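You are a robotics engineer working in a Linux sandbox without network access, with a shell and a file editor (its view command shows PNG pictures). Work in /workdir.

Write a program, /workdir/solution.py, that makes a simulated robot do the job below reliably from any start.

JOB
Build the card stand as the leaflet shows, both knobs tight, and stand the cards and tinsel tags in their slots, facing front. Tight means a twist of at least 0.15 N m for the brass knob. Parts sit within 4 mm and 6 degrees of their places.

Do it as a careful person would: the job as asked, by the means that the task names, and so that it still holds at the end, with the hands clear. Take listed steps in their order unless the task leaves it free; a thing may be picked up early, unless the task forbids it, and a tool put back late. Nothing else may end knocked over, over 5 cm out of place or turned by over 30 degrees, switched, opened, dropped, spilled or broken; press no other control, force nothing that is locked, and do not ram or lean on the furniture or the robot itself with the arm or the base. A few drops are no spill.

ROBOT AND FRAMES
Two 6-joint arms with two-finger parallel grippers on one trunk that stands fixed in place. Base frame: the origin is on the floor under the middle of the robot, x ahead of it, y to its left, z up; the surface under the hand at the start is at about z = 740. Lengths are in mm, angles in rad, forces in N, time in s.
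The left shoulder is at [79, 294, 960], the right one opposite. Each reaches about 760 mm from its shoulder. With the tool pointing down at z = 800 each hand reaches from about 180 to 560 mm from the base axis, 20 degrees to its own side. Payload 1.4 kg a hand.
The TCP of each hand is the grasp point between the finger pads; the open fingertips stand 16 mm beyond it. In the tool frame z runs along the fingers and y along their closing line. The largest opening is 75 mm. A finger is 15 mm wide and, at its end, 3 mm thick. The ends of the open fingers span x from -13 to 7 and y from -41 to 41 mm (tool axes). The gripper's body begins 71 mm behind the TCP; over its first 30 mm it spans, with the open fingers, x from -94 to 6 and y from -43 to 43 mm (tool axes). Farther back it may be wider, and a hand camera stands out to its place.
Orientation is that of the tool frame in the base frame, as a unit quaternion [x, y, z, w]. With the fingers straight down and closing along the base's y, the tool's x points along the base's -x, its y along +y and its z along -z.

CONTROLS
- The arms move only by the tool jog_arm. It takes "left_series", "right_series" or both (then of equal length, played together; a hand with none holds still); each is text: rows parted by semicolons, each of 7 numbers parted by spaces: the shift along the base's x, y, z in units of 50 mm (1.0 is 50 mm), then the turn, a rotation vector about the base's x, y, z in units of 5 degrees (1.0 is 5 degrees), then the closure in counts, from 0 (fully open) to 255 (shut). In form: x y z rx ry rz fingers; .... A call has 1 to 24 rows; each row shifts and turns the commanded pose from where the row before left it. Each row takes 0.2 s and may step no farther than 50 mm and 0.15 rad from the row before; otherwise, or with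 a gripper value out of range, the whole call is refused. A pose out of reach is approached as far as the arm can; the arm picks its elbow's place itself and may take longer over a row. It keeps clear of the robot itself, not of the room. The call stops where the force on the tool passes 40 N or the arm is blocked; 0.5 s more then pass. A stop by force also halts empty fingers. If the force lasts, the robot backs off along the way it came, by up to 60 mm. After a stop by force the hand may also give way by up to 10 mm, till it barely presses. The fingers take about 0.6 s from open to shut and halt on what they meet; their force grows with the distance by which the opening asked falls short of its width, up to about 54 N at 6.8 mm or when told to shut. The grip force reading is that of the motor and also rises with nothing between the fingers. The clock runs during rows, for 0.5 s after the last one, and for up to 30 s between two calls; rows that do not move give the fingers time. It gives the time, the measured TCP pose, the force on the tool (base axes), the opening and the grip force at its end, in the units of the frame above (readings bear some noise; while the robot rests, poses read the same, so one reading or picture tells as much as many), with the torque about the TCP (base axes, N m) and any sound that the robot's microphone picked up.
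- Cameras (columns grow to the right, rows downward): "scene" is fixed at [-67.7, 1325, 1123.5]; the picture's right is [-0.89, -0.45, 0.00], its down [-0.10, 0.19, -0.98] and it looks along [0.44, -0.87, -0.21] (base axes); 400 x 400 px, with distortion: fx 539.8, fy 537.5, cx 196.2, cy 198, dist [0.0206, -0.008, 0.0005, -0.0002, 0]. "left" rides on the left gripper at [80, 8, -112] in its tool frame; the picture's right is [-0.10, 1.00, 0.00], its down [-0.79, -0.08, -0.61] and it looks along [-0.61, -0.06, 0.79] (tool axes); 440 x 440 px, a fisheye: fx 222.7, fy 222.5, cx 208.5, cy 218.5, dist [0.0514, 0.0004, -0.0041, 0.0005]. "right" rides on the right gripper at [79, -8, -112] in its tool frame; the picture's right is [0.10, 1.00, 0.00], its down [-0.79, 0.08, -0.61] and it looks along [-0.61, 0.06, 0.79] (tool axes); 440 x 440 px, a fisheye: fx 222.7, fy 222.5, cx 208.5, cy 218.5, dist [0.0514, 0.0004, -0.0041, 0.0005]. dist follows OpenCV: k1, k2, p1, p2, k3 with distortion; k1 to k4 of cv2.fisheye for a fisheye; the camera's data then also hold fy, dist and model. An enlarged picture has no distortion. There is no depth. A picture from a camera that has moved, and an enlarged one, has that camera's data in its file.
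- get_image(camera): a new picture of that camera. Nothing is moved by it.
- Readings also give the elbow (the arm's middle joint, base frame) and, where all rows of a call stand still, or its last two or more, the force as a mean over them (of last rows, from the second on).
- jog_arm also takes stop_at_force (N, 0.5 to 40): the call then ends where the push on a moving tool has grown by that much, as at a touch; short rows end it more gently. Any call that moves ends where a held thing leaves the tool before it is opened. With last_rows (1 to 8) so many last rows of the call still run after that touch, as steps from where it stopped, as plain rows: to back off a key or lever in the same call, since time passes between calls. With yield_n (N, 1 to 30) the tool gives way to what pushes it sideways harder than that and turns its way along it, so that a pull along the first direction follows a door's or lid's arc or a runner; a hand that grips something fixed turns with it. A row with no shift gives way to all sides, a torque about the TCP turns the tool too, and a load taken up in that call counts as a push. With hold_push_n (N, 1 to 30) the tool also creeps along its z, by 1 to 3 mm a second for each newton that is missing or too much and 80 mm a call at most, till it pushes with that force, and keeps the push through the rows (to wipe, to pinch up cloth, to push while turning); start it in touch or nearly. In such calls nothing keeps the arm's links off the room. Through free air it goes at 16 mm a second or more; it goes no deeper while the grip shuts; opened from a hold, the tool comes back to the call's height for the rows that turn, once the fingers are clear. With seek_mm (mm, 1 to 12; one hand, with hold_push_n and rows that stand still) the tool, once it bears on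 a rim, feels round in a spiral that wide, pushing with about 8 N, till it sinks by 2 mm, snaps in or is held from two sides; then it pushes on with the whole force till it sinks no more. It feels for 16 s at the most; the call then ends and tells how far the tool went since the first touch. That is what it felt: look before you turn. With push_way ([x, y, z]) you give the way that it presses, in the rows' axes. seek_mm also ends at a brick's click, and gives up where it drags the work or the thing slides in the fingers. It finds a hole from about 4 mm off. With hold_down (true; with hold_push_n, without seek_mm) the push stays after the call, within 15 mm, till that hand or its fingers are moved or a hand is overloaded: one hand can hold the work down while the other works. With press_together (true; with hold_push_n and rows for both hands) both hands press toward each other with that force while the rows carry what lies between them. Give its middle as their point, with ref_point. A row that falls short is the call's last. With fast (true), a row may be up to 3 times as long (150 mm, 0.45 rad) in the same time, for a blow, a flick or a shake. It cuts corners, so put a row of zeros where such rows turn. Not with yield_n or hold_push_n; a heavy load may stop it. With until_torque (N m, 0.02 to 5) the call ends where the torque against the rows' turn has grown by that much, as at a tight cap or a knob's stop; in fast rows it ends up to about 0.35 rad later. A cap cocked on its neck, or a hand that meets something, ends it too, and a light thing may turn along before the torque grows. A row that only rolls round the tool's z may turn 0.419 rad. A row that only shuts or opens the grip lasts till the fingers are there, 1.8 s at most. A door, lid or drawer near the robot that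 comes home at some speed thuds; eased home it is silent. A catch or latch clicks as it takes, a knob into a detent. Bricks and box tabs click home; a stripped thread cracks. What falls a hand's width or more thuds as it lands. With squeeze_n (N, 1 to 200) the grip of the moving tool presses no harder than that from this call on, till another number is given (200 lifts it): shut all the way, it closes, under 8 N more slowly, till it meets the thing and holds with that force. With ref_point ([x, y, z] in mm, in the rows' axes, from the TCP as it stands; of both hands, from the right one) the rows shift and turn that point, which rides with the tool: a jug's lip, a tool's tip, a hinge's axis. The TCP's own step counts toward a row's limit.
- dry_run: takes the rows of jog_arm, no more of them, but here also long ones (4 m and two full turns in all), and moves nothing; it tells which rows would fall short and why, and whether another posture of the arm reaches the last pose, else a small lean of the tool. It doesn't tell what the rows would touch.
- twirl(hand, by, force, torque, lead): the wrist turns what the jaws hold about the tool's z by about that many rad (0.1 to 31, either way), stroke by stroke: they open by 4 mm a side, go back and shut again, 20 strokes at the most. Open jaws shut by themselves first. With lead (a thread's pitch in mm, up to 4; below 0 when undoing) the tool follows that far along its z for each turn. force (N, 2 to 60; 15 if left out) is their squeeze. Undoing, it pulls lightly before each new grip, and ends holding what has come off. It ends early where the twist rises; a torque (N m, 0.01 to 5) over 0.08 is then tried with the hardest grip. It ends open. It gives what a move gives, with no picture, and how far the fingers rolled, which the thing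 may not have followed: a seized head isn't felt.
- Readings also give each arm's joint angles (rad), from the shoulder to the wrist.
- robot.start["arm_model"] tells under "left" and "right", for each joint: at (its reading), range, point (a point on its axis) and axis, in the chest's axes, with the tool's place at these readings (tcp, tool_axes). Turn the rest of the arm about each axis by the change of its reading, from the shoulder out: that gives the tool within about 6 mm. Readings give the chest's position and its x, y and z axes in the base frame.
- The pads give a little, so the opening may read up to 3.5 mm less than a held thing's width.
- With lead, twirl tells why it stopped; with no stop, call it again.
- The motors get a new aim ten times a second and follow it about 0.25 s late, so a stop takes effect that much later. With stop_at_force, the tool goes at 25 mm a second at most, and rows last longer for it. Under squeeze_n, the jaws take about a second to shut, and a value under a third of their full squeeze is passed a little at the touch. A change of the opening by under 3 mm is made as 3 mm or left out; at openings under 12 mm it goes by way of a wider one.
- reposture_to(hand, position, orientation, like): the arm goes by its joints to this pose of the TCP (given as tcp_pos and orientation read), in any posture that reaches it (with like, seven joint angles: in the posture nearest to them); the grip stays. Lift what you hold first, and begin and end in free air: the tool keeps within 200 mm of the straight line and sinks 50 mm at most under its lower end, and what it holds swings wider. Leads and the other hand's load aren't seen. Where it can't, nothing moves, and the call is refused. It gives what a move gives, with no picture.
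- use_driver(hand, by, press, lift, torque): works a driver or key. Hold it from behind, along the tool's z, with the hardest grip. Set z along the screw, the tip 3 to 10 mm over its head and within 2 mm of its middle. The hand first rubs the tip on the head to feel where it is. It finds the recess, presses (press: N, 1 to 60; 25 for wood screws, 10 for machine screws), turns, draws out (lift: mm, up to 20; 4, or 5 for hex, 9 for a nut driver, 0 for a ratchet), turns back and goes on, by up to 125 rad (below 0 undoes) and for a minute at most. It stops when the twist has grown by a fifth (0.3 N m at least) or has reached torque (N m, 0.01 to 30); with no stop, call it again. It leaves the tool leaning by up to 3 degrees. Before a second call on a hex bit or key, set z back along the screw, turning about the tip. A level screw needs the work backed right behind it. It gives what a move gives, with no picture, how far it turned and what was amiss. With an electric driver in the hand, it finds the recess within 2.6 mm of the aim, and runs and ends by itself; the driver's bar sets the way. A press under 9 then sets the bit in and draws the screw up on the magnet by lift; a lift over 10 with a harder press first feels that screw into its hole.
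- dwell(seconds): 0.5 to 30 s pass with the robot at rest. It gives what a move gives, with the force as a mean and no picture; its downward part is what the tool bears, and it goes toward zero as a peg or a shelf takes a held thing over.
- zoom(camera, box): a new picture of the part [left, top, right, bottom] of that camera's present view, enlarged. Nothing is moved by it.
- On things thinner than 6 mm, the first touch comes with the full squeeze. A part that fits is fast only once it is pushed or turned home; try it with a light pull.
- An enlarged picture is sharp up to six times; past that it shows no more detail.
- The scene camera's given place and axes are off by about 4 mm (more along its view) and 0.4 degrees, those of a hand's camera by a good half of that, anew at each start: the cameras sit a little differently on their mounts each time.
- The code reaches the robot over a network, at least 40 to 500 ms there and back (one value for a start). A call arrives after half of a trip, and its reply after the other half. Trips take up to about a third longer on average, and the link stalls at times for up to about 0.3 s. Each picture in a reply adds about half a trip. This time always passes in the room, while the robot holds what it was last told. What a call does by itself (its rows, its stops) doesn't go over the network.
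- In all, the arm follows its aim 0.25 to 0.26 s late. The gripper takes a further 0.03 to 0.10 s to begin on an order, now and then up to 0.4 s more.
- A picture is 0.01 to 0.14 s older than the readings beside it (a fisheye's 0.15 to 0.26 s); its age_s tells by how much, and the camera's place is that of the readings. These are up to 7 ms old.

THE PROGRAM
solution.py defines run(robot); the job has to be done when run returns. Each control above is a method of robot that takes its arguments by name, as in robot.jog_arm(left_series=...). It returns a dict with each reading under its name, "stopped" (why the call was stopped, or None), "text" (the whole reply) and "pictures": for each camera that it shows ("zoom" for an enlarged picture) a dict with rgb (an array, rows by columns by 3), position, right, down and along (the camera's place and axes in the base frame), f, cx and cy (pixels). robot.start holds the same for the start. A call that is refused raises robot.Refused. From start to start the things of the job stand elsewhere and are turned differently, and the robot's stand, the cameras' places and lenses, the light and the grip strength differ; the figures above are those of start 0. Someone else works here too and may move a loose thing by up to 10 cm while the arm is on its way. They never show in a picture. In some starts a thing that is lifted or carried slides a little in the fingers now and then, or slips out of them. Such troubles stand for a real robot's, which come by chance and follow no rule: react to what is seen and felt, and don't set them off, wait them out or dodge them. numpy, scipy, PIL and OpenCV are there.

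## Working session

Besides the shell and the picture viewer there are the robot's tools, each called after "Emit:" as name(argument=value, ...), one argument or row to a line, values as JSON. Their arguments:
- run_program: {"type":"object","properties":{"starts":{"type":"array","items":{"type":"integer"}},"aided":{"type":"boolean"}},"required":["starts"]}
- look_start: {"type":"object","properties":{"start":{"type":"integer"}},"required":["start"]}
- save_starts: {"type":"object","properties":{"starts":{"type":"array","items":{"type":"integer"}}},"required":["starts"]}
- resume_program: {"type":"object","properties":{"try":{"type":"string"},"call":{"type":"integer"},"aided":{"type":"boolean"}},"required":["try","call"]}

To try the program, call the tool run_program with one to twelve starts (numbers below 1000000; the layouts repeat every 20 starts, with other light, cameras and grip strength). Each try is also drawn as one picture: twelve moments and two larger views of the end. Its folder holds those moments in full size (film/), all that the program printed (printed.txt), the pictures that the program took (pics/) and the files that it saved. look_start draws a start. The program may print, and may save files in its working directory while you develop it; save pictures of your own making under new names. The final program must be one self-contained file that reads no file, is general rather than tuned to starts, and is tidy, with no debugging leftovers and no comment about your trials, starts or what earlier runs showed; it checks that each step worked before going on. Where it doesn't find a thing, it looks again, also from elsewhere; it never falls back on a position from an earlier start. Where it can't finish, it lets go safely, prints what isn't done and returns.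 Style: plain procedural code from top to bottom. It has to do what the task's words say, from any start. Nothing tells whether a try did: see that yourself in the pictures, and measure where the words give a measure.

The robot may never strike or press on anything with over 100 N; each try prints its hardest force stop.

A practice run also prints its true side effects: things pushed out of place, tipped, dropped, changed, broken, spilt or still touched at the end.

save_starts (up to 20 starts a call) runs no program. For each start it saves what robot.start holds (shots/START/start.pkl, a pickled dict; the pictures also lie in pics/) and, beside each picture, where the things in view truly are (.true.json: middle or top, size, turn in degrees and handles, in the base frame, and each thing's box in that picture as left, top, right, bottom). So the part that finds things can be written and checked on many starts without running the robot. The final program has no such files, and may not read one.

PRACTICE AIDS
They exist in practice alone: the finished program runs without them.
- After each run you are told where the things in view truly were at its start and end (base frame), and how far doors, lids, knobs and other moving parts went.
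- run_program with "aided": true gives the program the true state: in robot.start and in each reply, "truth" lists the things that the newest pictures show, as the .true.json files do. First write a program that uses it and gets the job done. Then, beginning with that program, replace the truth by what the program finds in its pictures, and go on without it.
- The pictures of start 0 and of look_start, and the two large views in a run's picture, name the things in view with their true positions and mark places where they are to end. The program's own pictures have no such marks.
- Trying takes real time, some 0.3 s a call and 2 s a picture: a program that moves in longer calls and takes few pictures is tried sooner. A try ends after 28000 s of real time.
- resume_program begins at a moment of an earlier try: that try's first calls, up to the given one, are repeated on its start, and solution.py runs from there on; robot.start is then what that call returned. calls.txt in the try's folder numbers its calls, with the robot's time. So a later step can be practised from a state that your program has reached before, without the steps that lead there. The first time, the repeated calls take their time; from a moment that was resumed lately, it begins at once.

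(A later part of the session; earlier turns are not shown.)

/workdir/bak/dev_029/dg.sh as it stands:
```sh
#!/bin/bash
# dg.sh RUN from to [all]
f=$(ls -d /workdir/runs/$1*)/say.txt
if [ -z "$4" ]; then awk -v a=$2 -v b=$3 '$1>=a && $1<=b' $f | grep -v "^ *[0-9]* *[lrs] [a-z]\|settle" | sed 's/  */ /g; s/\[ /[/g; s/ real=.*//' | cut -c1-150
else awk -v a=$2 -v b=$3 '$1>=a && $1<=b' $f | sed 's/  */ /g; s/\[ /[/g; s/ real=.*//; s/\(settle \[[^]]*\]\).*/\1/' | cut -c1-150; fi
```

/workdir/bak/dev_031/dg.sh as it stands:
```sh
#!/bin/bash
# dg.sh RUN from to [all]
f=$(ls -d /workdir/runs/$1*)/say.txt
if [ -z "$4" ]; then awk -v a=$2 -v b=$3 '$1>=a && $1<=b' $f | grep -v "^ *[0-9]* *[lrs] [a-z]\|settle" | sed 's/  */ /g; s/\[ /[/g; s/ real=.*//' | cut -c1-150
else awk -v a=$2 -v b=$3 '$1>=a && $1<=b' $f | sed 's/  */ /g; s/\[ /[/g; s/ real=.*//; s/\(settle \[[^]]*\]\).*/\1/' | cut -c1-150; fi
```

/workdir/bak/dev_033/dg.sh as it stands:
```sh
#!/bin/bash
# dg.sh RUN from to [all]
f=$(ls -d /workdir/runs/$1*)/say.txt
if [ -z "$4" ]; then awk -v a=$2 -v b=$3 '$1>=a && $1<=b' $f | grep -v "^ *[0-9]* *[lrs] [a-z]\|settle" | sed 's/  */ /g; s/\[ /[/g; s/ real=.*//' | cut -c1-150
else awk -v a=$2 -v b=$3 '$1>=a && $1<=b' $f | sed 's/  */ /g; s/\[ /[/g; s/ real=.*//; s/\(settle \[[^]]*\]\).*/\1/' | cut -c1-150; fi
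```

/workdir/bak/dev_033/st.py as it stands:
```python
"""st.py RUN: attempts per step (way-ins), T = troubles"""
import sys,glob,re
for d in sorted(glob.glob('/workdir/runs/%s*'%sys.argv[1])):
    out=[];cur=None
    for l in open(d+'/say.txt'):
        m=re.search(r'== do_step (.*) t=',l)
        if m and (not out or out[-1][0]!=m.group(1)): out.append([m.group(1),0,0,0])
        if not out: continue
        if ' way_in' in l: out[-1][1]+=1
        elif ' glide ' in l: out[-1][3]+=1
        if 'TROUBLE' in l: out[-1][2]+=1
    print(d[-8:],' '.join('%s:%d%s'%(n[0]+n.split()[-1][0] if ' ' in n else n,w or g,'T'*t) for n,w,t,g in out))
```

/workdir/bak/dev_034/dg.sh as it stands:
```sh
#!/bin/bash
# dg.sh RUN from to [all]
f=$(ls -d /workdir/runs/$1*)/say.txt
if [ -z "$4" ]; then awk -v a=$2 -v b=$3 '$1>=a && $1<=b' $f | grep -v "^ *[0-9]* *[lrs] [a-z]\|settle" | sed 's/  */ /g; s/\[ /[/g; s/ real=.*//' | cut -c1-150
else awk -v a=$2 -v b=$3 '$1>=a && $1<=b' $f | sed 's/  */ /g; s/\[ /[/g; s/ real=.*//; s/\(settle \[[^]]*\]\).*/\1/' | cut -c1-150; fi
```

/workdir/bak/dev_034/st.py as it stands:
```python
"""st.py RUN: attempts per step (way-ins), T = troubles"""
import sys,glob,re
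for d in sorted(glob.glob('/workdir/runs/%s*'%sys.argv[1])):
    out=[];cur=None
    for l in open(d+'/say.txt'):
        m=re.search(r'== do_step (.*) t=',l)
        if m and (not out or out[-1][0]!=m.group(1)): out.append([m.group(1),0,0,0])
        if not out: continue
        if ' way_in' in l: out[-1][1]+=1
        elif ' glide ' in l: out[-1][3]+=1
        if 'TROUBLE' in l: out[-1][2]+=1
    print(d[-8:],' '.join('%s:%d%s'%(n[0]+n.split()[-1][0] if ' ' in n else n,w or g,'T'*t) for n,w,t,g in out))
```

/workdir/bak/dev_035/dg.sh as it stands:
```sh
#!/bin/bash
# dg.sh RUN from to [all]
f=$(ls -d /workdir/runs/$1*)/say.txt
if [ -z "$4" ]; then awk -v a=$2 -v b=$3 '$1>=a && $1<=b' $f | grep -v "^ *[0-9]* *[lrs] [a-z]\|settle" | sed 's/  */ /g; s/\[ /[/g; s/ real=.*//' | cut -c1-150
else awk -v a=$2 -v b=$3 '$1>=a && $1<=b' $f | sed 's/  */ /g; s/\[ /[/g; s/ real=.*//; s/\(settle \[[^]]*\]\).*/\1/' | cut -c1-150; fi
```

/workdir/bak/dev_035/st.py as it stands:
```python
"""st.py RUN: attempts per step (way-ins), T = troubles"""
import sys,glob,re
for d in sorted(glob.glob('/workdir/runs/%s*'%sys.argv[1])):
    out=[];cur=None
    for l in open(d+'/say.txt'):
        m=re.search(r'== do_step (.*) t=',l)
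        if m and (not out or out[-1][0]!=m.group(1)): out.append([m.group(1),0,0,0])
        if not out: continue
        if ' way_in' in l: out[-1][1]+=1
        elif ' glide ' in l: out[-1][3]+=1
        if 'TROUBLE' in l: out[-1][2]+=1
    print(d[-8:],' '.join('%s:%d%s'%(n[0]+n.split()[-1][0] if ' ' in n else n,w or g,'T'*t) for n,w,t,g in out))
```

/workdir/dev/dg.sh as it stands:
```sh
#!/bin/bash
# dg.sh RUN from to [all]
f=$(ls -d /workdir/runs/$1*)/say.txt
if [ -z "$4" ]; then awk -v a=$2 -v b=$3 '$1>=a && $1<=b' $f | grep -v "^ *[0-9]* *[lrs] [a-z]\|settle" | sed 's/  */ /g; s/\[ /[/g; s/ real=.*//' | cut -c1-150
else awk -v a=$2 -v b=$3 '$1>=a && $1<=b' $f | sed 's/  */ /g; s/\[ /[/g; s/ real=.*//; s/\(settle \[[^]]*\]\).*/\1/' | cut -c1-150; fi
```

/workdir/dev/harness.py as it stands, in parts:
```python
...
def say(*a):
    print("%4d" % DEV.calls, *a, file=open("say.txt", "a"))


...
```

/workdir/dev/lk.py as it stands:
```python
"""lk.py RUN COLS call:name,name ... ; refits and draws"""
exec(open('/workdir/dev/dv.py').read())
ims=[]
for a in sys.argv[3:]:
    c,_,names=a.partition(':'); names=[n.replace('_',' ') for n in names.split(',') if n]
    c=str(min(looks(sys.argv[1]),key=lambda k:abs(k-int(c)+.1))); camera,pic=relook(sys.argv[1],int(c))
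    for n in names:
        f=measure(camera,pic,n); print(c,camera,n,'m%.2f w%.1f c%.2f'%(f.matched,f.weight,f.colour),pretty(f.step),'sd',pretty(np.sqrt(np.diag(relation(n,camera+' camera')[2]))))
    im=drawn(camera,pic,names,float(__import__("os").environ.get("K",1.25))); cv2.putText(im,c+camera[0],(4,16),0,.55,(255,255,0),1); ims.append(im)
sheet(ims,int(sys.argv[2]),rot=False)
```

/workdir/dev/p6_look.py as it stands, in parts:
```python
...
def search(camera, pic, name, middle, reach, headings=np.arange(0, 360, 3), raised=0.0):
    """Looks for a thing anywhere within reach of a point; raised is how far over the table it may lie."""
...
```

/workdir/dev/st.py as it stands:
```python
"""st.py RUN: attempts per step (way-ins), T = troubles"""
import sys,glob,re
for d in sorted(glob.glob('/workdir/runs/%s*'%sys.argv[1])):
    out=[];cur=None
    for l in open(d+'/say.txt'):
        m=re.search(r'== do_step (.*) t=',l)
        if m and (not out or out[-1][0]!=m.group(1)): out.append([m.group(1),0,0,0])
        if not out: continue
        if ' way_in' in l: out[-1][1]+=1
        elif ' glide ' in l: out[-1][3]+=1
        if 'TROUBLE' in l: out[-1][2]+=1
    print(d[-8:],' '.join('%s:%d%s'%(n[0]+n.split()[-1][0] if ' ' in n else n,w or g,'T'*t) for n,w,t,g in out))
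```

```bash
cd /workdir/dev; cat p5_motion.py
```

```text
# ---------------------------------------------------------------- keeping clear

LEVERS = np.array([600, 600, 450, 280, 230, 130])      # about how far the hand goes for a rad of each joint


class Trouble(Exception):
    """A step did not work."""


def other(hand):
    return HANDS[hand == "left"]


def blocks_of(scene):
    """Six planes and eight corners for each block of these (model, pose)."""
    return np.concatenate([np.concatenate([m["blocks"][:, :6] @ inv(T), m["blocks"][:, 6:] @ T.T], 1) for m, T in scene])


def gap(a, b):
    """At least so far apart are two sets of blocks; below zero they overlap."""
    def outside(a, b):
        corners = b[:, 6:].transpose(1, 0, 2).reshape(-1, 4)
        return (a[:, :6].reshape(-1, 4) @ corners.T).reshape(len(a), 6, 8, len(b)).min(2).max(1)
    return np.maximum(outside(a, b), outside(b, a).T).min()


def placed(name):
    return MODELS[now.things[name].kind], pose_of(name)


def fixtures(skip=(), furniture=None):
    """The blocks of all that the hands do not hold."""
    names = [n for n, thing in now.things.items() if thing.kind and thing.parent not in HANDS and n not in skip]
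    return blocks_of([placed(n) for n in names] + (furniture or now.furniture))


def arm_blocks(hand):
    arm = now.arms[hand]
    return blocks_of(arm_links(hand, joints_now(hand), arm.opening) + ([placed(arm.held)] if arm.held else []))


def clearance(hand, q, opening, room, rival=None, load=None):
    """The gap between an arm, with a load (model, pose in the tool), and the room or the other arm."""
    links = arm_links(hand, q, opening)
    carried = [(load[0], links[0][1] @ load[1])] if load else []
    body = blocks_of(carried + links)
    least = gap(body[:-1], room)
    if rival is not None:
        least = min(least, 0.55 * (gap(body, rival) - 8))
    if load:
        least = min(least, gap(body[:len(load[0]["blocks"])], body[-3:]))
    return least


def load_of(hand):
    held = now.arms[hand].held
    return (MODELS[now.things[held].kind], now.things[held].pose) if held else None


def find_path(hand, goal, margins=(28, 16, 7, 7, 7), start=None, rival=None):
    """Joint positions that lead to the goal well clear of everything, or None. With a start and a rival's blocks,
    it is for the empty hand at a later time."""
    room, opening, load = fixtures(), 45, None
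    if start is None:
        start, rival, opening, load = joints_now(hand), arm_blocks(other(hand)), now.arms[hand].opening, load_of(hand)
    ends = [(q, clearance(hand, q, opening, room, rival, load)) for q in (start, goal)]
    if ends[1][1] < -3:
        return None

    def free(q, margin):
        need = min([margin] + [g - 2 + 0.005 * margin * np.linalg.norm((q - end) * LEVERS) for end, g in ends])
        return clearance(hand, q, opening, room, rival, load) > need

    def way_is_free(a, b, margin):
        count = int(np.linalg.norm((b - a) * LEVERS) / 14) + 2
        return all(free(a + (b - a) * k / count, margin) for k in sorted(range(1, count), key=lambda k: -(k & -k)))

    if way_is_free(start, goal, margins[0]):
        return [start, goal]
    tools = [arm_links(hand, q, opening)[0][1] for q in (start, goal)]
    for margin in margins:
        drawn = [joints_for(hand, shift(-x, 0, z) @ T @ shift(0, 0, -back))[0] for T in tools
                 for x, z, back in ((0, 35, 0), (15, 70, 0), (0, 120, 0), (40, 170, 0), (0, 0, 45), (0, 40, 80), (60, 60, 0))]
        for k in range(1600 // margin):
            between = start + (goal - start) * now.rng.choice([0, 1, now.rng.random()])
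            lifted = shift(*now.rng.normal((-20, 0, 90), 45)) @ arm_links(hand, between, opening)[0][1]
            aside = now.rng.normal(size=6) * 60 / LEVERS
            drawn.append((joints_for(hand, lifted)[0], between + aside * now.rng.uniform(0.4, 2),
                          between + (park_joints(hand) - between) * now.rng.uniform(0, 0.7) + aside)[k % 3])
        drawn = np.clip(drawn, JOINT_LOW + 0.08, JOINT_HIGH - 0.08)
        nodes, checked = np.array([start, goal] + [q for q in drawn if q[2] > 0.5 and free(q, margin)]), set()
        lengths = np.linalg.norm((nodes[:, None] - nodes) * LEVERS, axis=2)
        lengths = lengths + 50 + 0.002 * lengths ** 2
        for _ in range(400):
            total, before = dijkstra(lengths, indices=1, return_predecessors=True)
            if total[0] > 1e5:
                break
            route = [0]
            while route[-1] != 1:
                route.append(before[route[-1]])
            for i, j in zip(route, route[1:]):
                if (i, j) not in checked and not way_is_free(nodes[i], nodes[j], margin):
                    lengths[i, j] = lengths[j, i] = 1e6
                    break
                checked.add((i, j))
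            else:
                for k in range(len(route) - 2, 0, -1):
                    if way_is_free(nodes[route[k - 1]], nodes[route[k + 1]], margin):
                        del route[k]
                return nodes[route]
    return None


# ---------------------------------------------------------------- moving

DEAD_BAND = np.array([5, 10, 10, 7, 6, 6]) / 1000       # friction holds each joint within this of its aim
STIFFNESS = np.array([80, 80, 80, 5, 5, 5]) * 1000.0    # N mm a rad
BIG_JOINTS = np.array([1, 1, 1, 0, 0, 0])
UP = np.array([0, 0, 1.0])


def send(aims, **options):
    """Plays rows that lead to these aims ({hand: poses as they are read}). Tells why it was stopped."""
    steps = {hand: [(a, b[:3, 3] - a[:3, 3], rotvec(b[:3, :3] @ a[:3, :3].T)) for a, b in zip([now.arms[hand].aim] + poses, poses)]
             for hand, poses in aims.items()}
    parts = 1 + np.max([[int(max(np.linalg.norm(way) / 49, np.linalg.norm(turn) / 0.148)) for _, way, turn in each]
                        for each in steps.values()], axis=0)
    aims = {hand: [frame(rot_of(turn * k / n) @ T[:3, :3], T[:3, 3] + way * k / n)
                   for (T, way, turn), n in zip(steps[hand], parts) for k in range(1, n + 1)] for hand in aims}
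    for first in range(0, max(map(len, aims.values())), 24):
        series, before = {}, {hand: read_joints(hand) for hand in HANDS}
        for hand, poses in aims.items():
            arm, rows = now.arms[hand], []
            for T in poses[first:first + 24]:
                step = [*(T[:3, 3] - arm.aim[:3, 3]) / 50, *rotvec(T[:3, :3] @ arm.aim[:3, :3].T) / (5 * DEG)]
                rows.append(" ".join("%.5f" % v for v in step) + " %d" % round(255 * (1 - arm.opening / 75)))
                arm.aim = T
            series[hand + "_series"] = ";".join(rows)
        now.reply = now.robot.jog_arm(**series, **options)
        stopped = now.reply["stopped"] or "out of reach" in now.reply["text"] and "a pose is out of reach"
        for hand in aims:
            arm_moved(hand, np.abs(read_joints(hand) - before[hand]).sum())
            if stopped:
                now.arms[hand].aim = read_pose(hand)
        if stopped:
            return stopped
    return None


def readings_for(hand, q):
    """The joint readings at which the arm truly stands at these joint angles."""
    goal, guess = arm_links(hand, q, 0)[0][1], q - now.arms[hand].error[:6]
    T, slope = arm_truth(hand, guess)
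    weight = np.array([1, 1, 1, 200, 200, 200])
    J = slope[:, :6] * weight[:, None]
    return guess + np.linalg.solve(J.T @ J + 200 * np.eye(6), J.T @ (pose_step(inv(T) @ goal) * weight))


def within_limits(q):
    return np.clip(q, JOINT_LOW + 0.01, JOINT_HIGH - 0.01)


def aims_along(hand, path, pace=1.0):
    """Aims for rows along a path of joint angles, easing in and out."""
    sag = now.arms[hand].sag
    path = [arm_joints(hand, now.arms[hand].aim)[0]] + [within_limits(readings_for(hand, q) - sag) for q in path]
    fine = np.vstack([np.linspace(a, b, 2 + int(np.abs(b - a).max() / 0.05))[1:] for a, b in zip(path, path[1:])])
    fine = np.vstack([path[0], fine])
    poses = [arm_pose(hand, q) for q in fine]
    steps = np.array([pose_step(inv(a) @ b) for a, b in zip(poses, poses[1:])])
    rows = np.max([np.linalg.norm(steps[:, :3], axis=1) / 44, np.linalg.norm(steps[:, 3:], axis=1) / 0.135,
                   np.abs(np.diff(fine, axis=0)).max(1) / 0.2], axis=0)
    clock = np.concatenate([[0], np.cumsum(rows + 1e-6)]) / pace
    speeds = np.concatenate([[0.5], np.ones(max(0, int(clock[-1]))), [0.5, 0.2]])
    times = np.cumsum(speeds) / speeds.sum() * clock[-1]
    return [arm_pose(hand, [np.interp(t, clock, column) for column in fine.T]) for t in times]


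def follow(hand, path, pace=1.0):
    play(hand, aims_along(hand, path, pace))


def straight(hand, goal, start=None):
    """Joint angles along the straight way of the tool to a pose."""
    start = pose_of(hand) if start is None else start
    step = pose_step(inv(start) @ goal)
    count = 1 + int(max(np.linalg.norm(step[:3]) / 15, np.linalg.norm(step[3:]) / 0.1))
    return [joints_for(hand, start @ step_pose(step * k / count))[0] for k in range(1, count + 1)]


def park_joints(hand):
    return joints_for(hand, tool_pose((270, 440 * SIDE[hand], 1010), 15 * SIDE[hand], 20, 15 * SIDE[hand]))[0]


def park(hand):
    path = find_path(hand, park_joints(hand))
    if path is not None and np.abs(path[0] - path[-1]).max() > 0.1:
        follow(hand, path[1:])


def travel(hand, goal, alone=False):
    """Takes the arm to these joint angles; unless alone, the other arm moves aside if it is in the way."""
    cramped = not alone and gap(blocks_of(arm_links(hand, goal, 40)), arm_blocks(other(hand))) < 100
    path = None if cramped else find_path(hand, goal, (28, 16))
    if path is None:
        if not alone:
            park(other(hand))
        path = find_path(hand, goal)
    if path is None:
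        raise Trouble("no free way for the %s arm" % hand)
    follow(hand, path[1:])


def set_opening(hand, opening, **options):
    now.arms[hand].opening = float(np.clip(opening, 0, 75))
    send({hand: [now.arms[hand].aim]}, **options)


def give(hand, q, point, way, push=(0, 0, 0), twist=0.0):
    """The step of the joints' aims, mostly the soft wrist's, that shifts a point which rides on the tool
    this way, and also pushes there (N) and twists about the upright (N mm)."""
    _, points, axes = arm_chain(hand, q)
    J = np.cross(axes, point - points).T
    return (J.T @ (np.linalg.solve(J / STIFFNESS @ J.T, way) + push) + axes[:, 2] * twist) / STIFFNESS


def aim_at(hand, q, extra=0.0):
    return arm_pose(hand, within_limits(readings_for(hand, q) - now.arms[hand].sag + extra))


def play(hand, aims, **options):
    stopped = send({hand: aims}, **options)
    if stopped:
        raise Trouble(stopped)


def miss(hand, goal, point):
    """The step from a pose that rides on the tool to where it is with the tool at its goal."""
    return pose_step(inv(pose_of(hand) @ point) @ goal @ point)


def settle(hand, goal, point, way, within, tries=3, lead_in=()):
    """Brings a pose that rides on the tool to rest where it is with the tool at its goal, ready to go on this way.
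    The big joints arrive going that way, which takes up their friction; the wrist is shaken free of its own."""
    arm, q = now.arms[hand], joints_for(hand, goal)[0]
    going = np.where(joints_for(hand, shift(*way) @ goal)[0] - q > -3e-4, 1, -1) * BIG_JOINTS
    unhindered, shifted, off = arm.sag - DEAD_BAND * (going - arm.going), np.zeros(3), np.zeros(6)
    arm.sag, arm.going = unhindered, going
    slope = np.array([joints_for(hand, shift(*axis) @ goal)[0] - q for axis in np.eye(3)]).T
    for attempt in range(tries):
        behind = -DEAD_BAND * going
        far = np.linalg.norm(miss(hand, goal, point)[:3]) > 10
        aims = aims_along(hand, list(lead_in) + [q + 3 * behind], 0.5)[:-1] if far else [aim_at(hand, q, 3 * behind)]
        for back, shake in zip((3, 2.2, 1.6, 1.1, 0.7, 0.4, 0.2, 0, 0), (25, -22, 19, -16, 13, -10, 8, -6, 0)):
            aims.append(aim_at(hand, q, back * behind + shake * (1 - BIG_JOINTS) / 1000))
        play(hand, aims)
        lead_in, before, off = (), off, miss(hand, goal, point)
        # A miss is put down to the joints' sag, but to a shift of the aim where that would take much sag.
        error = (0.95 if np.linalg.norm(off[:3]) > 2.5 and off[:3] @ before[:3] >= 0 else 0.5) * (joints_now(hand) - q)
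        drift = np.linalg.solve(slope.T @ slope + 0.007 ** 2 * np.eye(3), slope.T @ error)
        arm.sag, arm.aim, shifted = np.clip(arm.sag + error - slope @ drift, -0.06, 0.06), shift(*drift) @ arm.aim, shifted + drift
        say("     settle", pretty(off), arm.sag * 1000, drift)
        if np.all(np.abs(off[:3]) < within) and np.linalg.norm(off[3:]) < 0.8 * DEG * max(1, within[0] / 2):
            return
        if attempt and np.linalg.norm(off[:3]) > 7:
            arm.sag, arm.aim = unhindered, shift(*-shifted) @ arm.aim
            return


def creep(hand, path, extras):
    """Goes on slowly from where the arm has settled, taking up the friction of each big joint that turns back."""
    arm, aims, turned_at = now.arms[hand], [], path[0]
    for q, extra in zip(path, extras):
        going = np.where((q - turned_at) * arm.going < -0.002, -arm.going, arm.going)
        turned_at = np.where((q - turned_at) * going > 0, q, turned_at)
        arm.sag, arm.going = arm.sag - DEAD_BAND * (going - arm.going), going
        aims.append(aim_at(hand, q, extra))
    play(hand, aims)
```

```bash
cd /workdir/dev; python3 st.py 035_start94; grep -n "TROUBLE\|==" ../runs/035_start94/say.txt | cut -d: -f2 | cut -c1-70 | tail -14
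```

```text
_start94 s0:3 s1:3 rr:3 gr:2 br:5 p0:4 p1:4 bar:5 k0:19TTTTTTTT
 578 == do_step knob 0 t=1146 real=1447 pics=199 cpu=93
 595 == tighten knob 0 t=1173 real=1485 pics=205 cpu=95
 611 TROUBLE knob 0 the knob 0 is not on its stud
 618 == do_step knob 0 t=1213 real=1516 pics=212 cpu=99
 622 TROUBLE knob 0 no grip on the knob 0
 626 == do_step knob 0 t=1227 real=1527 pics=216 cpu=101
 627 TROUBLE knob 0 no grip on the knob 0
 629 == do_step knob 0 t=1227 real=1531 pics=219 cpu=102
 630 TROUBLE knob 0 no grip on the knob 0
 632 == do_step knob 0 t=1227 real=1534 pics=222 cpu=104
 633 TROUBLE knob 0 no grip on the knob 0
 635 == do_step knob 0 t=1227 real=1538 pics=225 cpu=105
 636 TROUBLE knob 0 no grip on the knob 0
 638 == end t=1242 real=1544 pics=226 cpu=106
```

```bash
cd /workdir/dev; ./dg.sh 035_start94 290 615 | grep -v "circle" | cut -c1-120 | awk '{printf "%s\n",$0}' | head -120
```

```text
 293 doubt 2.4147348490130565
 295 doubt 2.396318485550949
 302 glide [-0.4 -0.0 28.5 | 0.2 -0.4 -0.0] [27.9 29. ] [-0.1, 0.0, 1.7]
 303 glide [-0.5 2.6 37.1 | -0.0 0.1 0.2] [37.1 37.1] [1.2, 1.5, -3.6]
 307 glide [-1.0 0.1 21.5 | -0.3 0.3 -0.2] [22.3 20.6] [0.1, -0.1, 1.9]
 308 glide [-0.8 0.6 13.6 | -0.7 0.7 0.1] [15.3 11.9] [-0.3, -0.8, 0.5]
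 309 glide [-1.3 0.7 0.4 | 0.1 -0.0 0.2] [0.1 0.7] [-1.6, -0.7, 2.2]
 311 seated? bar [-0.6 0.2 0.4 | 0.2 -0.1 0.2] [0. 0.8]
 315 seated? bar [-0.3 -0.2 0.5 | 0.3 -0.9 0.3] [-0.1 1.2]
 315 == do_step knob 0 t=684
 319 close_on left knob 0 pad [0. 0. 14.5] z [0. 0.7 -0.7]
 328 doubt 0.6871997671990092
 328 doubt 0.6871997671990092
 335 glide [0.7 -0.7 8.6 | -0.4 -0.3 -0.0] [8.7 8.5] [0.6, 0.8, 1.4]
 338 gap l [5.2 3.6 14. ] -0.3 ['m1.00 w15', 'm0.77 w28'] [13.]
 339 gap r [2.4 2.4 16.4] -0.2 ['m0.90 w10', 'm0.81 w38'] [13. 17.]
 346 glide [1.1 -0.5 9.1 | -0.2 -0.4 0.0] [9.2 9.1] [-1.1, 0.3, 2.4]
 349 gap l [5.6 3.7 12.3] -0.3 ['m0.98 w15', 'm0.74 w29'] [11.4]
 350 gap r [2.7 1.3 16.5] -0.2 ['m0.90 w11', 'm0.81 w38'] [11.4 17. ]
 359 glide [3.9 -2.6 9.3 | -0.4 -1.1 0.1] [9.4 9.3] [2.6, -1.5, 4.4]
 362 gap l [6.1 6.4 11.9] -0.3 ['m0.90 w16', 'm0.75 w29'] [10.2]
 363 gap r [3.7 4.5 14.6] -0.2 ['m1.00 w12', 'm0.81 w37'] [10.2 15.7]
 369 doubt 0.6628277330360538
 369 doubt 0.6628277330360538
 374 glide [5.0 -1.0 9.2 | -0.4 -0.9 0.2] [9.3 9.1] [2.9, -1.3, 4.0]
 377 gap l [5.7 4.4 14.5] -0.3 ['m0.95 w16', 'm0.75 w29'] [13.4]
 378 gap r [3.8 3.7 16.3] -0.1 ['m0.93 w11', 'm0.80 w37'] [13.4 17. ]
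 387 glide [2.2 -2.0 9.3 | -0.2 -0.8 0.0] [9.3 9.2] [2.5, -0.9, 2.6]
 390 gap l [5.8 4. 15.2] -0.3 ['m0.98 w15', 'm0.74 w29'] [14.2]
 391 gap r [4. 3.3 17.1] -0.1 ['m0.98 w12', 'm0.80 w37'] [14.2 17.7]
 398 glide [3.2 -1.3 7.6 | -0.1 -0.4 -0.0] [7.7 7.6] [-0.2, 0.1, 1.8]
 401 gap l [7.8 4.6 12.2] -0.3 ['m0.94 w16', 'm0.77 w29'] [11.2]
 402 gap r [6.4 2.9 10.9] -0.2 ['m0.93 w12', 'm0.80 w39'] [11.2 11.7]
 404 gap l [7.3 4.7 15.6] -0.3 ['m1.00 w15', 'm0.82 w29'] [14.5]
 405 gap r [6.1 3.4 17.1] -0.1 ['m0.93 w12', 'm0.79 w38'] [14.5 17.9]
 411 doubt 1.9717232713462547
 412 doubt 1.6912216077605668
 420 glide [1.9 0.6 9.4 | -0.1 -0.5 -0.0] [9.4 9.4] [1.5, -0.6, 1.8]
 423 gap l [5.1 3.7 11.8] -0.3 ['m0.91 w16', 'm0.74 w31'] [10.9]
 424 gap r [2.7 2.5 15.3] -0.2 ['m1.00 w12', 'm0.85 w41'] [10.9 15.9]
 431 glide [3.0 -3.5 9.2 | -0.4 -0.9 -0.0] [9.3 9.1] [3.8, -2.9, 3.4]
 434 gap l [5.3 3.3 13.5] -0.3 ['m0.97 w16', 'm0.76 w31'] [12.8]
 435 gap r [3.2 2. 18. ] -0.2 ['m1.00 w12', 'm0.86 w40'] [12.8 18.5]
 442 glide [3.9 -1.0 8.6 | -0.3 -0.6 -0.1] [8.6 8.5] [1.1, -0.9, 3.4]
 445 gap l [6.6 3.4 17.7] -0.3 ['m1.00 w14', 'm0.76 w30'] [16.9]
 446 gap r [3.9 0.4 21.3] -0.1 ['m0.93 w13', 'm0.81 w42'] [16.9 21.5]
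 448 TROUBLE knob 0 the knob 0 does not catch the thread
 449 refind base
 451 == do_step knob 0 t=929
 455 doubt 1.7648664404022294
 456 doubt 1.5477566476007698
 464 glide [3.6 -1.9 9.4 | -0.5 -0.9 0.1] [9.5 9.3] [2.1, -0.3, 2.7]
 467 gap l [6.7 5.5 11.4] -0.3 ['m0.96 w16', 'm0.83 w29'] [10.]
 468 gap r [4.8 4.4 14.1] -0.2 ['m1.00 w12', 'm0.84 w38'] [10. 15.5]
 474 glide [4.0 -1.2 9.1 | -0.3 -1.0 -0.1] [9.1 9. ] [0.3, -0.2, 1.2]
 477 gap l [7.7 5.7 15.6] -0.3 ['m1.00 w15', 'm0.84 w31'] [14.2]
 478 gap r [6.1 4.4 18. ] -0.2 ['m0.98 w12', 'm0.83 w39'] [14.2 19.5]
 485 glide [2.7 -2.6 9.1 | -0.2 -0.6 -0.0] [9.2 9.1] [3.7, -1.8, 2.8]
 488 gap l [3.8 5.8 11.7] -0.3 ['m0.96 w16', 'm0.74 w28'] [10.]
 489 gap r [2.3 4.5 13.7] -0.2 ['m0.96 w12', 'm0.84 w38'] [10. 15.]
 495 doubt 1.7310324929476473
 496 doubt 1.5194472830909014
 504 glide [5.7 -1.1 9.7 | -0.4 -1.2 0.2] [9.8 9.6] [2.5, -1.7, 2.7]
 507 gap l [5.9 4.3 16.4] -0.3 ['m0.97 w16', 'm0.82 w30'] [15.4]
 508 gap r [3.1 3.7 20.1] -0.2 ['m1.00 w12', 'm0.86 w39'] [15.4 21.1]
 517 glide [-0.8 -0.7 9.0 | 0.1 -0.4 0.1] [8.9 9. ] [0.3, -0.9, 1.2]
 520 gap l [7.5 5.1 15.8] -0.3 ['m0.97 w16', 'm0.83 w25'] [14.5]
 521 gap r [5.6 2.9 18.7] -0.2 ['m0.93 w12', 'm0.87 w39'] [14.5 19.8]
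 529 glide [4.3 -2.6 9.2 | -0.4 -0.7 0.0] [9.3 9.1] [0.2, 0.6, 1.4]
 532 gap l [7.4 4.1 16.3] -0.3 ['m1.00 w15', 'm0.88 w30'] [15.3]
 533 gap r [5.5 2.9 19.5] -0.2 ['m0.86 w13', 'm0.87 w41'] [15.3 20.5]
 539 doubt 2.0698035722242314
 540 doubt 1.8985676494515251
 547 glide [1.6 0.3 9.6 | -0.3 -0.5 0.0] [9.7 9.5] [2.9, -1.8, 2.2]
 550 gap l [8.2 8.6 15.4] -0.3 ['m0.97 w15', 'm0.91 w32'] [13.1]
 551 gap r [4.7 2.3 18.7] -0.1 ['m0.96 w12', 'm0.81 w42'] [13.1 19.1]
 558 glide [0.3 -2.2 9.8 | -0.2 -0.3 0.0] [9.8 9.7] [3.8, -0.9, 0.9]
 561 gap l [7.4 4.7 14.7] -0.3 ['m0.98 w15', 'm0.83 w56'] [13.8]
 562 gap r [4. 0.3 17.6] -0.1 ['m0.81 w10', 'm0.77 w42'] [13.8 17.7]
 569 glide [1.6 -0.1 9.9 | -0.2 -0.3 -0.0] [9.9 9.8] [3.3, -1.8, 1.5]
 572 gap l [7.2 8.5 17.2] -0.3 ['m0.95 w15', 'm0.85 w56'] [15.2]
 573 gap r [3.7 1.5 19.8] -0.1 ['m0.93 w10', 'm0.79 w42'] [15.2 20.1]
 575 TROUBLE knob 0 the knob 0 does not catch the thread
 576 refind base
 578 == do_step knob 0 t=1146
 582 doubt 0.6143726227933041
 582 doubt 0.6143726227933041
 586 glide [0.1 1.6 9.0 | 0.3 -0.2 0.1] [8.9 9. ] [-4.2, 2.6, 0.0]
 589 gap l [7.4 2.8 -0.5] -0.3 ['m0.96 w16', 'm0.81 w18'] [-1.]
 590 gap r [4.1 -0.1 13.1] -0.1 ['m0.97 w13', 'm0.83 w41'] [-1. 13.2]
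 595 == tighten knob 0 t=1173
 595 range 25 -90 [0.7 0.1 -0.7]
 603 gap l [1.4 1.1 1.2] -0.3 ['m0.31 w16', 'm0.48 w22'] []
 604 gap r [-0.1 -1.6 2.5] -0.2 ['m0.17 w10', 'm0.76 w40'] []
 611 TROUBLE knob 0 the knob 0 is not on its stud
 611 refind base
 613 refind knob 0
```

```bash
cd /workdir/dev; ./dg.sh 035_start94 323 360 all | cut -c1-120;  K=0.75 python3 lk.py 035_start94 4 331:bar,knob_0 332:bar,knob_0 338:bar,knob_0 339:bar,knob_0 355:bar,knob_0 356:bar,knob_0 589:bar,knob_0 590:bar,knob_0 >/dev/null; grep -n "knob" p7_grips.py p3_models.py
```

```text
 327 l bar m0.84 w17.8 c0.88 [2.5 1.4 -0.2 | -0.2 0.2 -0.1] 
 327 l knob 0 m0.91 w17.2 c0.71 [0.5 0.3 -0.8 | 0.2 0.4 -0.1] 
 328 r bar m0.81 w36.1 c0.85 [-1.1 1.4 -0.5 | 0.1 0.2 0.2] 
 328 r knob 0 m0.90 w 8.7 c0.77 [1.0 0.1 -0.6 | 0.1 0.1 -0.1] 
 328 doubt 0.6871997671990092
 328 doubt 0.6871997671990092
 329 settle [-1.9 1.2 2.7 | -0.1 0.2 0.0]
 330 l bar m0.52 w19.3 c0.85 [0.4 0.9 -0.2 | -0.0 0.2 -0.0] 
 330 l knob 0 m0.90 w15.7 c0.69 [-0.3 0.0 0.1 | 0.2 -0.1 -0.1] 
 331 r bar m0.76 w35.5 c0.81 [0.5 0.5 -0.3 | -0.0 -0.0 -0.1] 
 331 r knob 0 m0.82 w 7.7 c0.78 [-0.2 0.1 0.2 | -0.1 0.2 0.0] 
 332 settle [1.5 1.3 2.1 | -0.2 -0.4 0.0]
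 333 settle [3.0 -1.7 2.0 | -0.3 -0.7 0.1]
 334 settle [2.4 -1.2 1.6 | -0.1 -0.5 0.3]
 335 glide [0.7 -0.7 8.6 | -0.4 -0.3 -0.0] [8.7 8.5] [0.6, 0.8, 1.4]
 336 circle -90 [4.3 3.1 8.3] ang -89.1 j6 -0.07 0.04 23.8 
 337 circle -90 [3.7 4.3 16.3] ang -89.3 j6 -0.03 0.04 23.8 
 338 gap l [5.2 3.6 14. ] -0.3 ['m1.00 w15', 'm0.77 w28'] [13.]
 339 gap r [2.4 2.4 16.4] -0.2 ['m0.90 w10', 'm0.81 w38'] [13. 17.]
 341 circle 0 [2.8 -2.2 29.2] ang -0.4 j6 0.04 -0.07 23.8 
 342 settle [0.3 0.3 2.2 | -0.1 -0.3 -0.1]
 343 l bar m0.58 w21.4 c0.85 [-0.1 3.6 -0.4 | -0.0 0.0 -0.1] 
 343 l knob 0 m0.88 w16.2 c0.70 [0.0 0.0 -0.2 | -0.0 0.6 -0.1] 
 344 r bar m0.73 w36.1 c0.80 [0.3 -0.4 -0.5 | 0.0 -0.1 0.1] 
 344 r knob 0 m0.79 w 7.6 c0.78 [-0.7 0.2 0.4 | -0.1 0.2 0.0] 
 345 settle [0.0 -0.1 -1.7 | 0.1 0.1 -0.1]
 346 glide [1.1 -0.5 9.1 | -0.2 -0.4 0.0] [9.2 9.1] [-1.1, 0.3, 2.4]
 347 circle -90 [5.5 1.6 8.8] ang -89.3 j6 -0.05 0.05 23.8 
 348 circle -90 [4.2 1.5 14.8] ang -89.2 j6 -0.07 -0.01 23.8 
 349 gap l [5.6 3.7 12.3] -0.3 ['m0.98 w15', 'm0.74 w29'] [11.4]
 350 gap r [2.7 1.3 16.5] -0.2 ['m0.90 w11', 'm0.81 w38'] [11.4 17. ]
 352 circle 0 [2.3 -2.4 28.8] ang -0.5 j6 0.04 -0.05 23.8 
 353 settle [1.1 -1.0 0.7 | -0.1 -0.1 -0.0]
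 354 l bar m0.58 w23.9 c0.86 [-0.1 1.7 0.1 | 0.0 0.1 0.1] 
 354 l knob 0 m0.93 w16.3 c0.69 [-0.0 0.0 0.0 | 0.2 -0.6 -0.1] 
 355 r bar m0.74 w37.0 c0.81 [1.1 -0.2 -0.3 | 0.0 -0.1 -0.0] 
 355 r knob 0 m0.80 w 8.6 c0.77 [-0.3 0.2 0.4 | -0.1 0.3 0.0] 
 356 settle [-0.4 1.0 -1.1 | 0.0 0.2 0.1]
 357 settle [-1.4 1.1 -2.1 | 0.3 0.4 0.1]
 358 settle [0.2 0.8 1.6 | -0.1 -0.2 -0.1]
 359 glide [3.9 -2.6 9.3 | -0.4 -1.1 0.1] [9.4 9.3] [2.6, -1.5, 4.4]
 360 circle -90 [4.6 2.7 9.4] ang -89.1 j6 -0.05 0.04 23.8 
p7_grips.py:13:    if kind == "knob":
p7_grips.py:29:    return [turn_z(a) for a in range(0, 360, 180 if kind in BEAMS else {"post": 90, "knob": 20}.get(kind, 360))]
p7_grips.py:198:        if picks and places and kind != "knob" and best[0] > picks[0].cost + places[0].cost + HANDOVER_COST:
p7_grips.py:213:    if kind != "knob":
p7_grips.py:236:    steps += [make_step("knob %d" % k, [("bar", shift(0, y, 20))], 8) for k, y in enumerate((148, -148))]
p7_grips.py:262:    if kind == "knob":
p3_models.py:49:def knob_model():
p3_models.py:95:MODELS = {"base": base_model(), "side": side_model(), "post": post_model(), "bar": bar_model(), "knob": knob_model(),
```

View /workdir/pics/a.png

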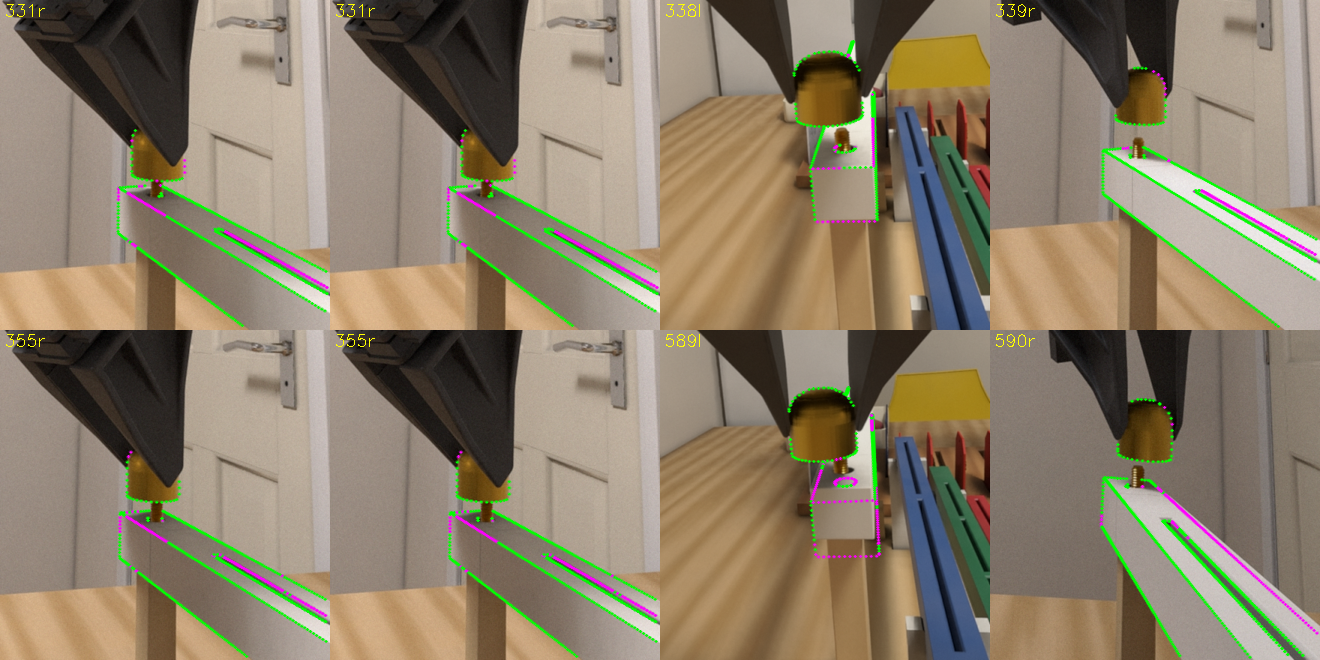

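```bash
cd /workdir/dev; cat > kn.py <<'E'
import re,glob,sys
for f in sorted(glob.glob('/workdir/runs/%s*/say.txt'%sys.argv[1])):
    L=[re.sub(r'\s+',' ',l).replace('[ ','[').strip() for l in open(f)]
    on=False; out=[]; cur=None
    for i,l in enumerate(L):
        if '== do_step knob' in l or '== start_thread' in l: on=True; out.append('\n   K'+re.search(r'knob (\d)',l)[1])
        elif '== tighten' in l and on: on=False; out.append('CAUGHT')
        elif '== do_step' in l: on=False
        elif on and ' glide ' in l:
            v=[float(x) for x in re.search(r'\[([^|]*)\|',l)[1].split()]
            s=[float(x) for x in re.search(r'\[([^|]*)\|',[m for m in L[:i] if 'settle' in m][-1])[1].split()]
            c=[float(x) for x in re.search(r'\[([^\]]*)\]',L[i+1])[1].split()] if 'circle' in L[i+1] else [0,0,0]
            out.append('(%.0f,%.0f>%.0f,%.0f,z%.1f>%.0f,%.0f,z%.1f)'%(-s[0],-s[1],v[0],v[1],v[2],*c))
    print(f.split('/')[3],' '.join(out))
E
python3 kn.py '03[45]' | cut -c1-330
```

```text
034_start80 
   K0 (-2,-0>1,-1,z8.5>4,4,z7.5) (-0,-0>-0,0,z7.9>1,5,z5.1) 
   K0
034_start81 
034_start82 
   K0 (-0,-0>3,-2,z9.1>3,1,z8.8) (-0,0>4,-1,z9.0>4,1,z8.4) (-1,-0>1,-3,z9.3>4,3,z9.0) (-0,-0>-0,-0,z6.1>-0,2,z5.4) CAUGHT 
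   K1 (2,0>-0,-0,z6.3>-2,-2,z6.4) CAUGHT
034_start83 
   K0 (-2,1>-1,-0,z7.7>-1,-0,z5.8) CAUGHT 
   K1 (-0,-0>-0,0,z9.1>-3,3,z7.9) CAUGHT 
   K1 
   K1 
   K1
034_start84 
   K0 (-1,-1>4,-1,z9.5>1,-1,z8.5) (-0,0>4,-0,z9.4>3,2,z9.1) (0,-0>4,-2,z9.4>1,2,z8.6) (0,0>2,2,z6.2>-1,1,z5.6) CAUGHT 
   K1 (-1,1>-1,1,z6.6>-3,2,z5.6) CAUGHT
034_start85 
   K0 (0,0>3,-0,z8.7>2,2,z9.0) (-0,-1>4,-1,z8.0>0,-0,z6.5) CAUGHT 
   K1 (-1,0>-2,0,z5.4>-2,2,z4.0) CAUGHT
034_start86 
   K0 (-0,-0>1,-1,z9.1>1,2,z8.5) (0,-0>0,-0,z8.8>1,3,z9.1) (0,-0>-2,-0,z6.5>-2,-0,z5.4) CAUGHT 
   K1 (-2,0>0,0,z9.2>-1,3,z7.8) (-0,-1>-2,1,z8.3>-3,-1,z5.7) CAUGHT
034_start87 
035_start101 
   K0 (-1,1>2,-2,z8.8>3,4,z8.6) (1,-0>1,-1,z7.0>1,4,z6.6) (-1,-0>4,-3,z8.4>4,5,z8.1) (0,-0>1,2,z5.9>1,0,z5.8) CAUGHT 
   K1 (-1,-0>1,1,z8.4>-1,2,z5.5) CAUGHT
035_start102 
   K0 (-1,-0>3,-2,z10.1>3,-1,z10.6) (0,1>4,-1,z10.2>4,5,z3.5) (-1,-0>2,-3,z10.7>3,-0,z10.9) (-0,0>-0,2,z4.7>5,10,z4.1) (-0,0>-3,1,z5.1>2,8,z1.0) (-0,1>3,-2,z10.4>3,-2,z10.6) (0,-0>2,-0,z7.7>4,2,z8.9) (0,-0>-1,-1,z6.2>1,0,z6.2) CAUGHT 
   K1 (-0,1>-1,1,z6.7>-1,-1,z6.8) CAUGHT
035_start107 
   K0 (-2,-0>-2,-0,z7.1>-3,-0,z7.5) CAUGHT 
   K1 (-2,0>-1,0,z8.2>-1,3,z7.8) (-1,0>-1,1,z8.7>-1,3,z7.8) (-0,-0>-1,0,z6.2>-0,0,z5.4) CAUGHT
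035_start88 
   K0 (-2,-0>-1,0,z6.7>-1,1,z6.0) CAUGHT 
   K1 (-0,0>2,1,z8.7>-2,2,z5.9) CAUGHT
035_start89 
   K0 (-0,-0>2,-0,z8.6>1,2,z8.4) (0,0>3,-0,z7.9>-1,1,z5.1) CAUGHT 
   K1 (-1,-0>-0,0,z7.9>-2,4,z7.3) (-0,0>-0,1,z8.0>-1,3,z7.6) (0,0>1,-0,z8.1>-2,1,z5.1) CAUGHT
035_start90 
   K0 (-1,-0>-2,0,z7.3>-2,2,z6.2) CAUGHT 
   K1 (-0,-1>-1,-1,z7.5>-5,5,z5.8) CAUGHT
035_start91 
   K0 (-1,-0>-1,-0,z6.9>-0,2,z6.7) CAUGHT 
   K1 (-1,-1>-0,-0,z8.9>-3,4,z7.5) (-0,0>-1,1,z6.6>-2,-0,z5.1) CAUGHT
035_start92 
035_start93 
   K0 (-1,-2>-3,-2,z7.5>3,4,z7.8) CAUGHT 
   K1 (-1,-1>-2,-0,z7.1>-3,1,z5.4) CAUGHT
035_start94 
   K0 (-2,1>1,-1,z8.6>4,3,z8.3) (-0,0>1,-0,z9.1>6,2,z8.8) (-0,-1>4,-3,z9.3>5,3,z9.4) (0,0>5,-1,z9.2>4,2,z9.0) (0,0>2,-2,z9.3>4,2,z8.9) (0,0>3,-1,z7.6>5,1,z7.8) (-1,2>2,1,z9.4>7,2,z9.4) (0,0>3,-4,z9.2>4,1,z8.9) (-0,0>4,-1,z8.6>6,2,z9.1) 
   K0 (1,-0>4,-2,z9.4>5,1,z9.2) (0,-0>4,-1,z9.1>5,1,z9.2) (-0,-0>3,-3,z9.1>4,3,z9.3) (1,0>6,-1,z9.7>5,1,z9.3) (-1,-0>-1,-1,z9.0>5,2,z9.6) (0,-0>4,-3,z9.2>6,2,z9.2) (0,0>2,0,z9.6>7,2,z8.5) (-0,-0>0,-2,z9.8>4,1,z9.6) (-0,-0>2,-0,z9.9>5,3,z10.2) 
   K0 (-0,0>0,2,z9.0>6,2,z9.6) CAUGHT 
   K0 
   K0 
   K0 
   K0 
   K0
```

```bash
cd /workdir/dev; cat x7.py; cat mk.py; cat harness.py; ls ../runs/035_start94/state* | tr '\n' ' ' | sed 's/[^ ]*state_//g'
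```

```text
def experiment():
    steps = leaflet_steps()
    frame_steps, card_steps = steps[:10], steps[10:]
    undone = [s.name for s in card_steps]
    home = pose_of("rack")
    try_to(slide_rack, "rack", shift(min(0, 235 - home[0, 3]), 0, 0) @ home)
    for step in card_steps:
        if not try_to(do_step, step.name, step):
            break
        undone.remove(step.name)
    else:
        undone += [step.name for step in card_steps if not try_to(confirm, step.name, step)]
    clear_hands()
    checkpoint("rack back")
    if not try_to(slide_rack, "rack", home, 6):
        undone.append("putting the rack back")
    for hand in HANDS:
        try_to(park, "base", hand)
    print(undone)
"""python3 mk.py [final] | [exp.py [RUN CALL]] [-q]"""
import sys,glob,base64,zlib
args=[a for a in sys.argv[1:] if a!='-q']
src=''.join(open(f).read() for f in sorted(glob.glob('/workdir/dev/p[1-9]_*.py')))
if args[:1]!=['final']:
    state,call=None,0
    if len(args)>2:
        call=int(args[2]); f=sorted(glob.glob(f'/workdir/runs/{args[1]}*/state_{call:04d}.pkl'))[0]
        state=base64.b64encode(zlib.compress(open(f,'rb').read())).decode()
    src+=open('/workdir/dev/harness.py').read()+f'\nSTATE={state!r}\nFIRST_CALL={call}\nFRESH={len(args)==1}\nVERBOSE={"-q" not in sys.argv}\n'
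    if args: src+=open('/workdir/dev/'+args[0]).read()
compile(src,'solution.py','exec')
open('/workdir/solution.py','w').write(src); print(len(src.splitlines()),'lines')


# ================================================================ development harness
import pickle, base64, zlib, time, traceback
np.set_printoptions(precision=1, suppress=True, linewidth=170)
DEV = SimpleNamespace(calls=0, pics=0, shot=0, truth=None, log=[], t0=time.time())
TRUE_NAMES = {"stand base": "base", "stepped side": "side", "top bar": "bar", "tinsel tag": "tag"}


class Spy:
    def __init__(self, robot):
        self.robot, self.start, self.Refused = robot, robot.start, robot.Refused

    def __getattr__(self, name):
        def call(**kw):
            r = getattr(self.robot, name)(**kw)
            DEV.calls += 1
            DEV.pics += name in ("zoom", "get_image")
            if r.get("truth") and name in ("zoom", "get_image"):
                DEV.truth = r["truth"]
            if r.get("stopped"):
                say("STOPPED", r["stopped"])
            DEV.log.append((DEV.calls, name, kw, {k: v for k, v in r.items() if k != "pictures"}))
            return r
        return call


def say(*a):
    print("%4d" % DEV.calls, *a, file=open("say.txt", "a"))


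def pretty(step):
    return "[%5.1f %5.1f %5.1f |%5.1f %5.1f %5.1f]" % tuple(step / [1, 1, 1, DEG, DEG, DEG])


def freeze():
    d = {k: v for k, v in vars(now).items() if k not in ("robot", "lenses")}
    d["reply"] = {k: v for k, v in now.reply.items() if k not in ("pictures", "truth")}
    d["lenses"] = {c: dict({k: v for k, v in l.items() if k not in ("rgb", "image")}, image=np.zeros((l["image"].shape[0], 1))) for c, l in now.lenses.items()}
    return pickle.dumps(d)


def checkpoint(label):
    open("state_%04d.pkl" % DEV.calls, "wb").write(freeze())
    say("==", label, "t=%.0f real=%.0f pics=%d" % (now.reply["time_s"], time.time() - DEV.t0, DEV.pics), "cpu=%.0f" % time.process_time())


_measure, _take_picture = measure, take_picture


def take_picture(camera, *a, **k):
    pic = _take_picture(camera, *a, **k)
    pic["call"] = DEV.calls
    open("look_%04d.pkl" % DEV.calls, "wb").write(zlib.compress(pickle.dumps((camera, {k: v for k, v in pic.items() if k != "image"}, freeze(), DEV.truth)), 1))
    return pic


def measure(camera, pic, name, *a, **k):
    fit = _measure(camera, pic, name, *a, **k)
    if VERBOSE or not fit.good:
        say("   %s %-11s m%.2f w%4.1f c%.2f %s %s" % (camera[0], name, fit.matched, fit.weight, fit.colour, pretty(fit.step), "" if fit.good else "BAD"))
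    return fit


def traced(name, show=lambda *a: ""):
    inner = globals()[name]

    def outer(*a, **k):
        if name in CHECKPOINTS:
            checkpoint(name + " " + str(show(*a)))
        else:
            say(" ", name, show(*a))
        return inner(*a, **k)
    globals()[name] = outer


CHECKPOINTS = ("do_step", "insert", "tighten")
traced("tighten", lambda s: s.name)
traced("do_step", lambda s, *a: s.name)
traced("insert", lambda h, s, *a: h + " " + s.name)
traced("refind", lambda n: n)
traced("slide", lambda n, g, w, s, goals, *a: "%s %s" % (n, [T[:2, 3] for T in goals]))
traced("hand_over", lambda h, *a: h)
traced("close_on", lambda h, n, g, *a: "%s %s pad %s z %s" % (h, n, (g.pose @ PAD)[:3, 3], g.pose[:3, 2].round(2)))
_run = run


def run(robot):
    spy = Spy(robot)
    try:
        if STATE:
            vars(now).update(pickle.loads(zlib.decompress(base64.b64decode(STATE))))
            now.robot, DEV.calls = spy, FIRST_CALL
            experiment()
        elif FRESH:
            begin(spy)
            experiment()
        else:
            _run(spy)
    except Exception:
        say(traceback.format_exc())
        print(traceback.format_exc()[-120:])
    checkpoint("end")
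    pickle.dump(DEV.log, open("log.pkl", "wb"))
0037.pkl 0044.pkl 0065.pkl 0071.pkl 0088.pkl 0098.pkl 0121.pkl 0130.pkl 0149.pkl 0157.pkl 0190.pkl 0208.pkl 0229.pkl 0245.pkl 0267.pkl 0288.pkl 0315.pkl 0451.pkl 0578.pkl 0595.pkl 0618.pkl 0626.pkl 0629.pkl 0632.pkl 0635.pkl 0638.pkl 
```

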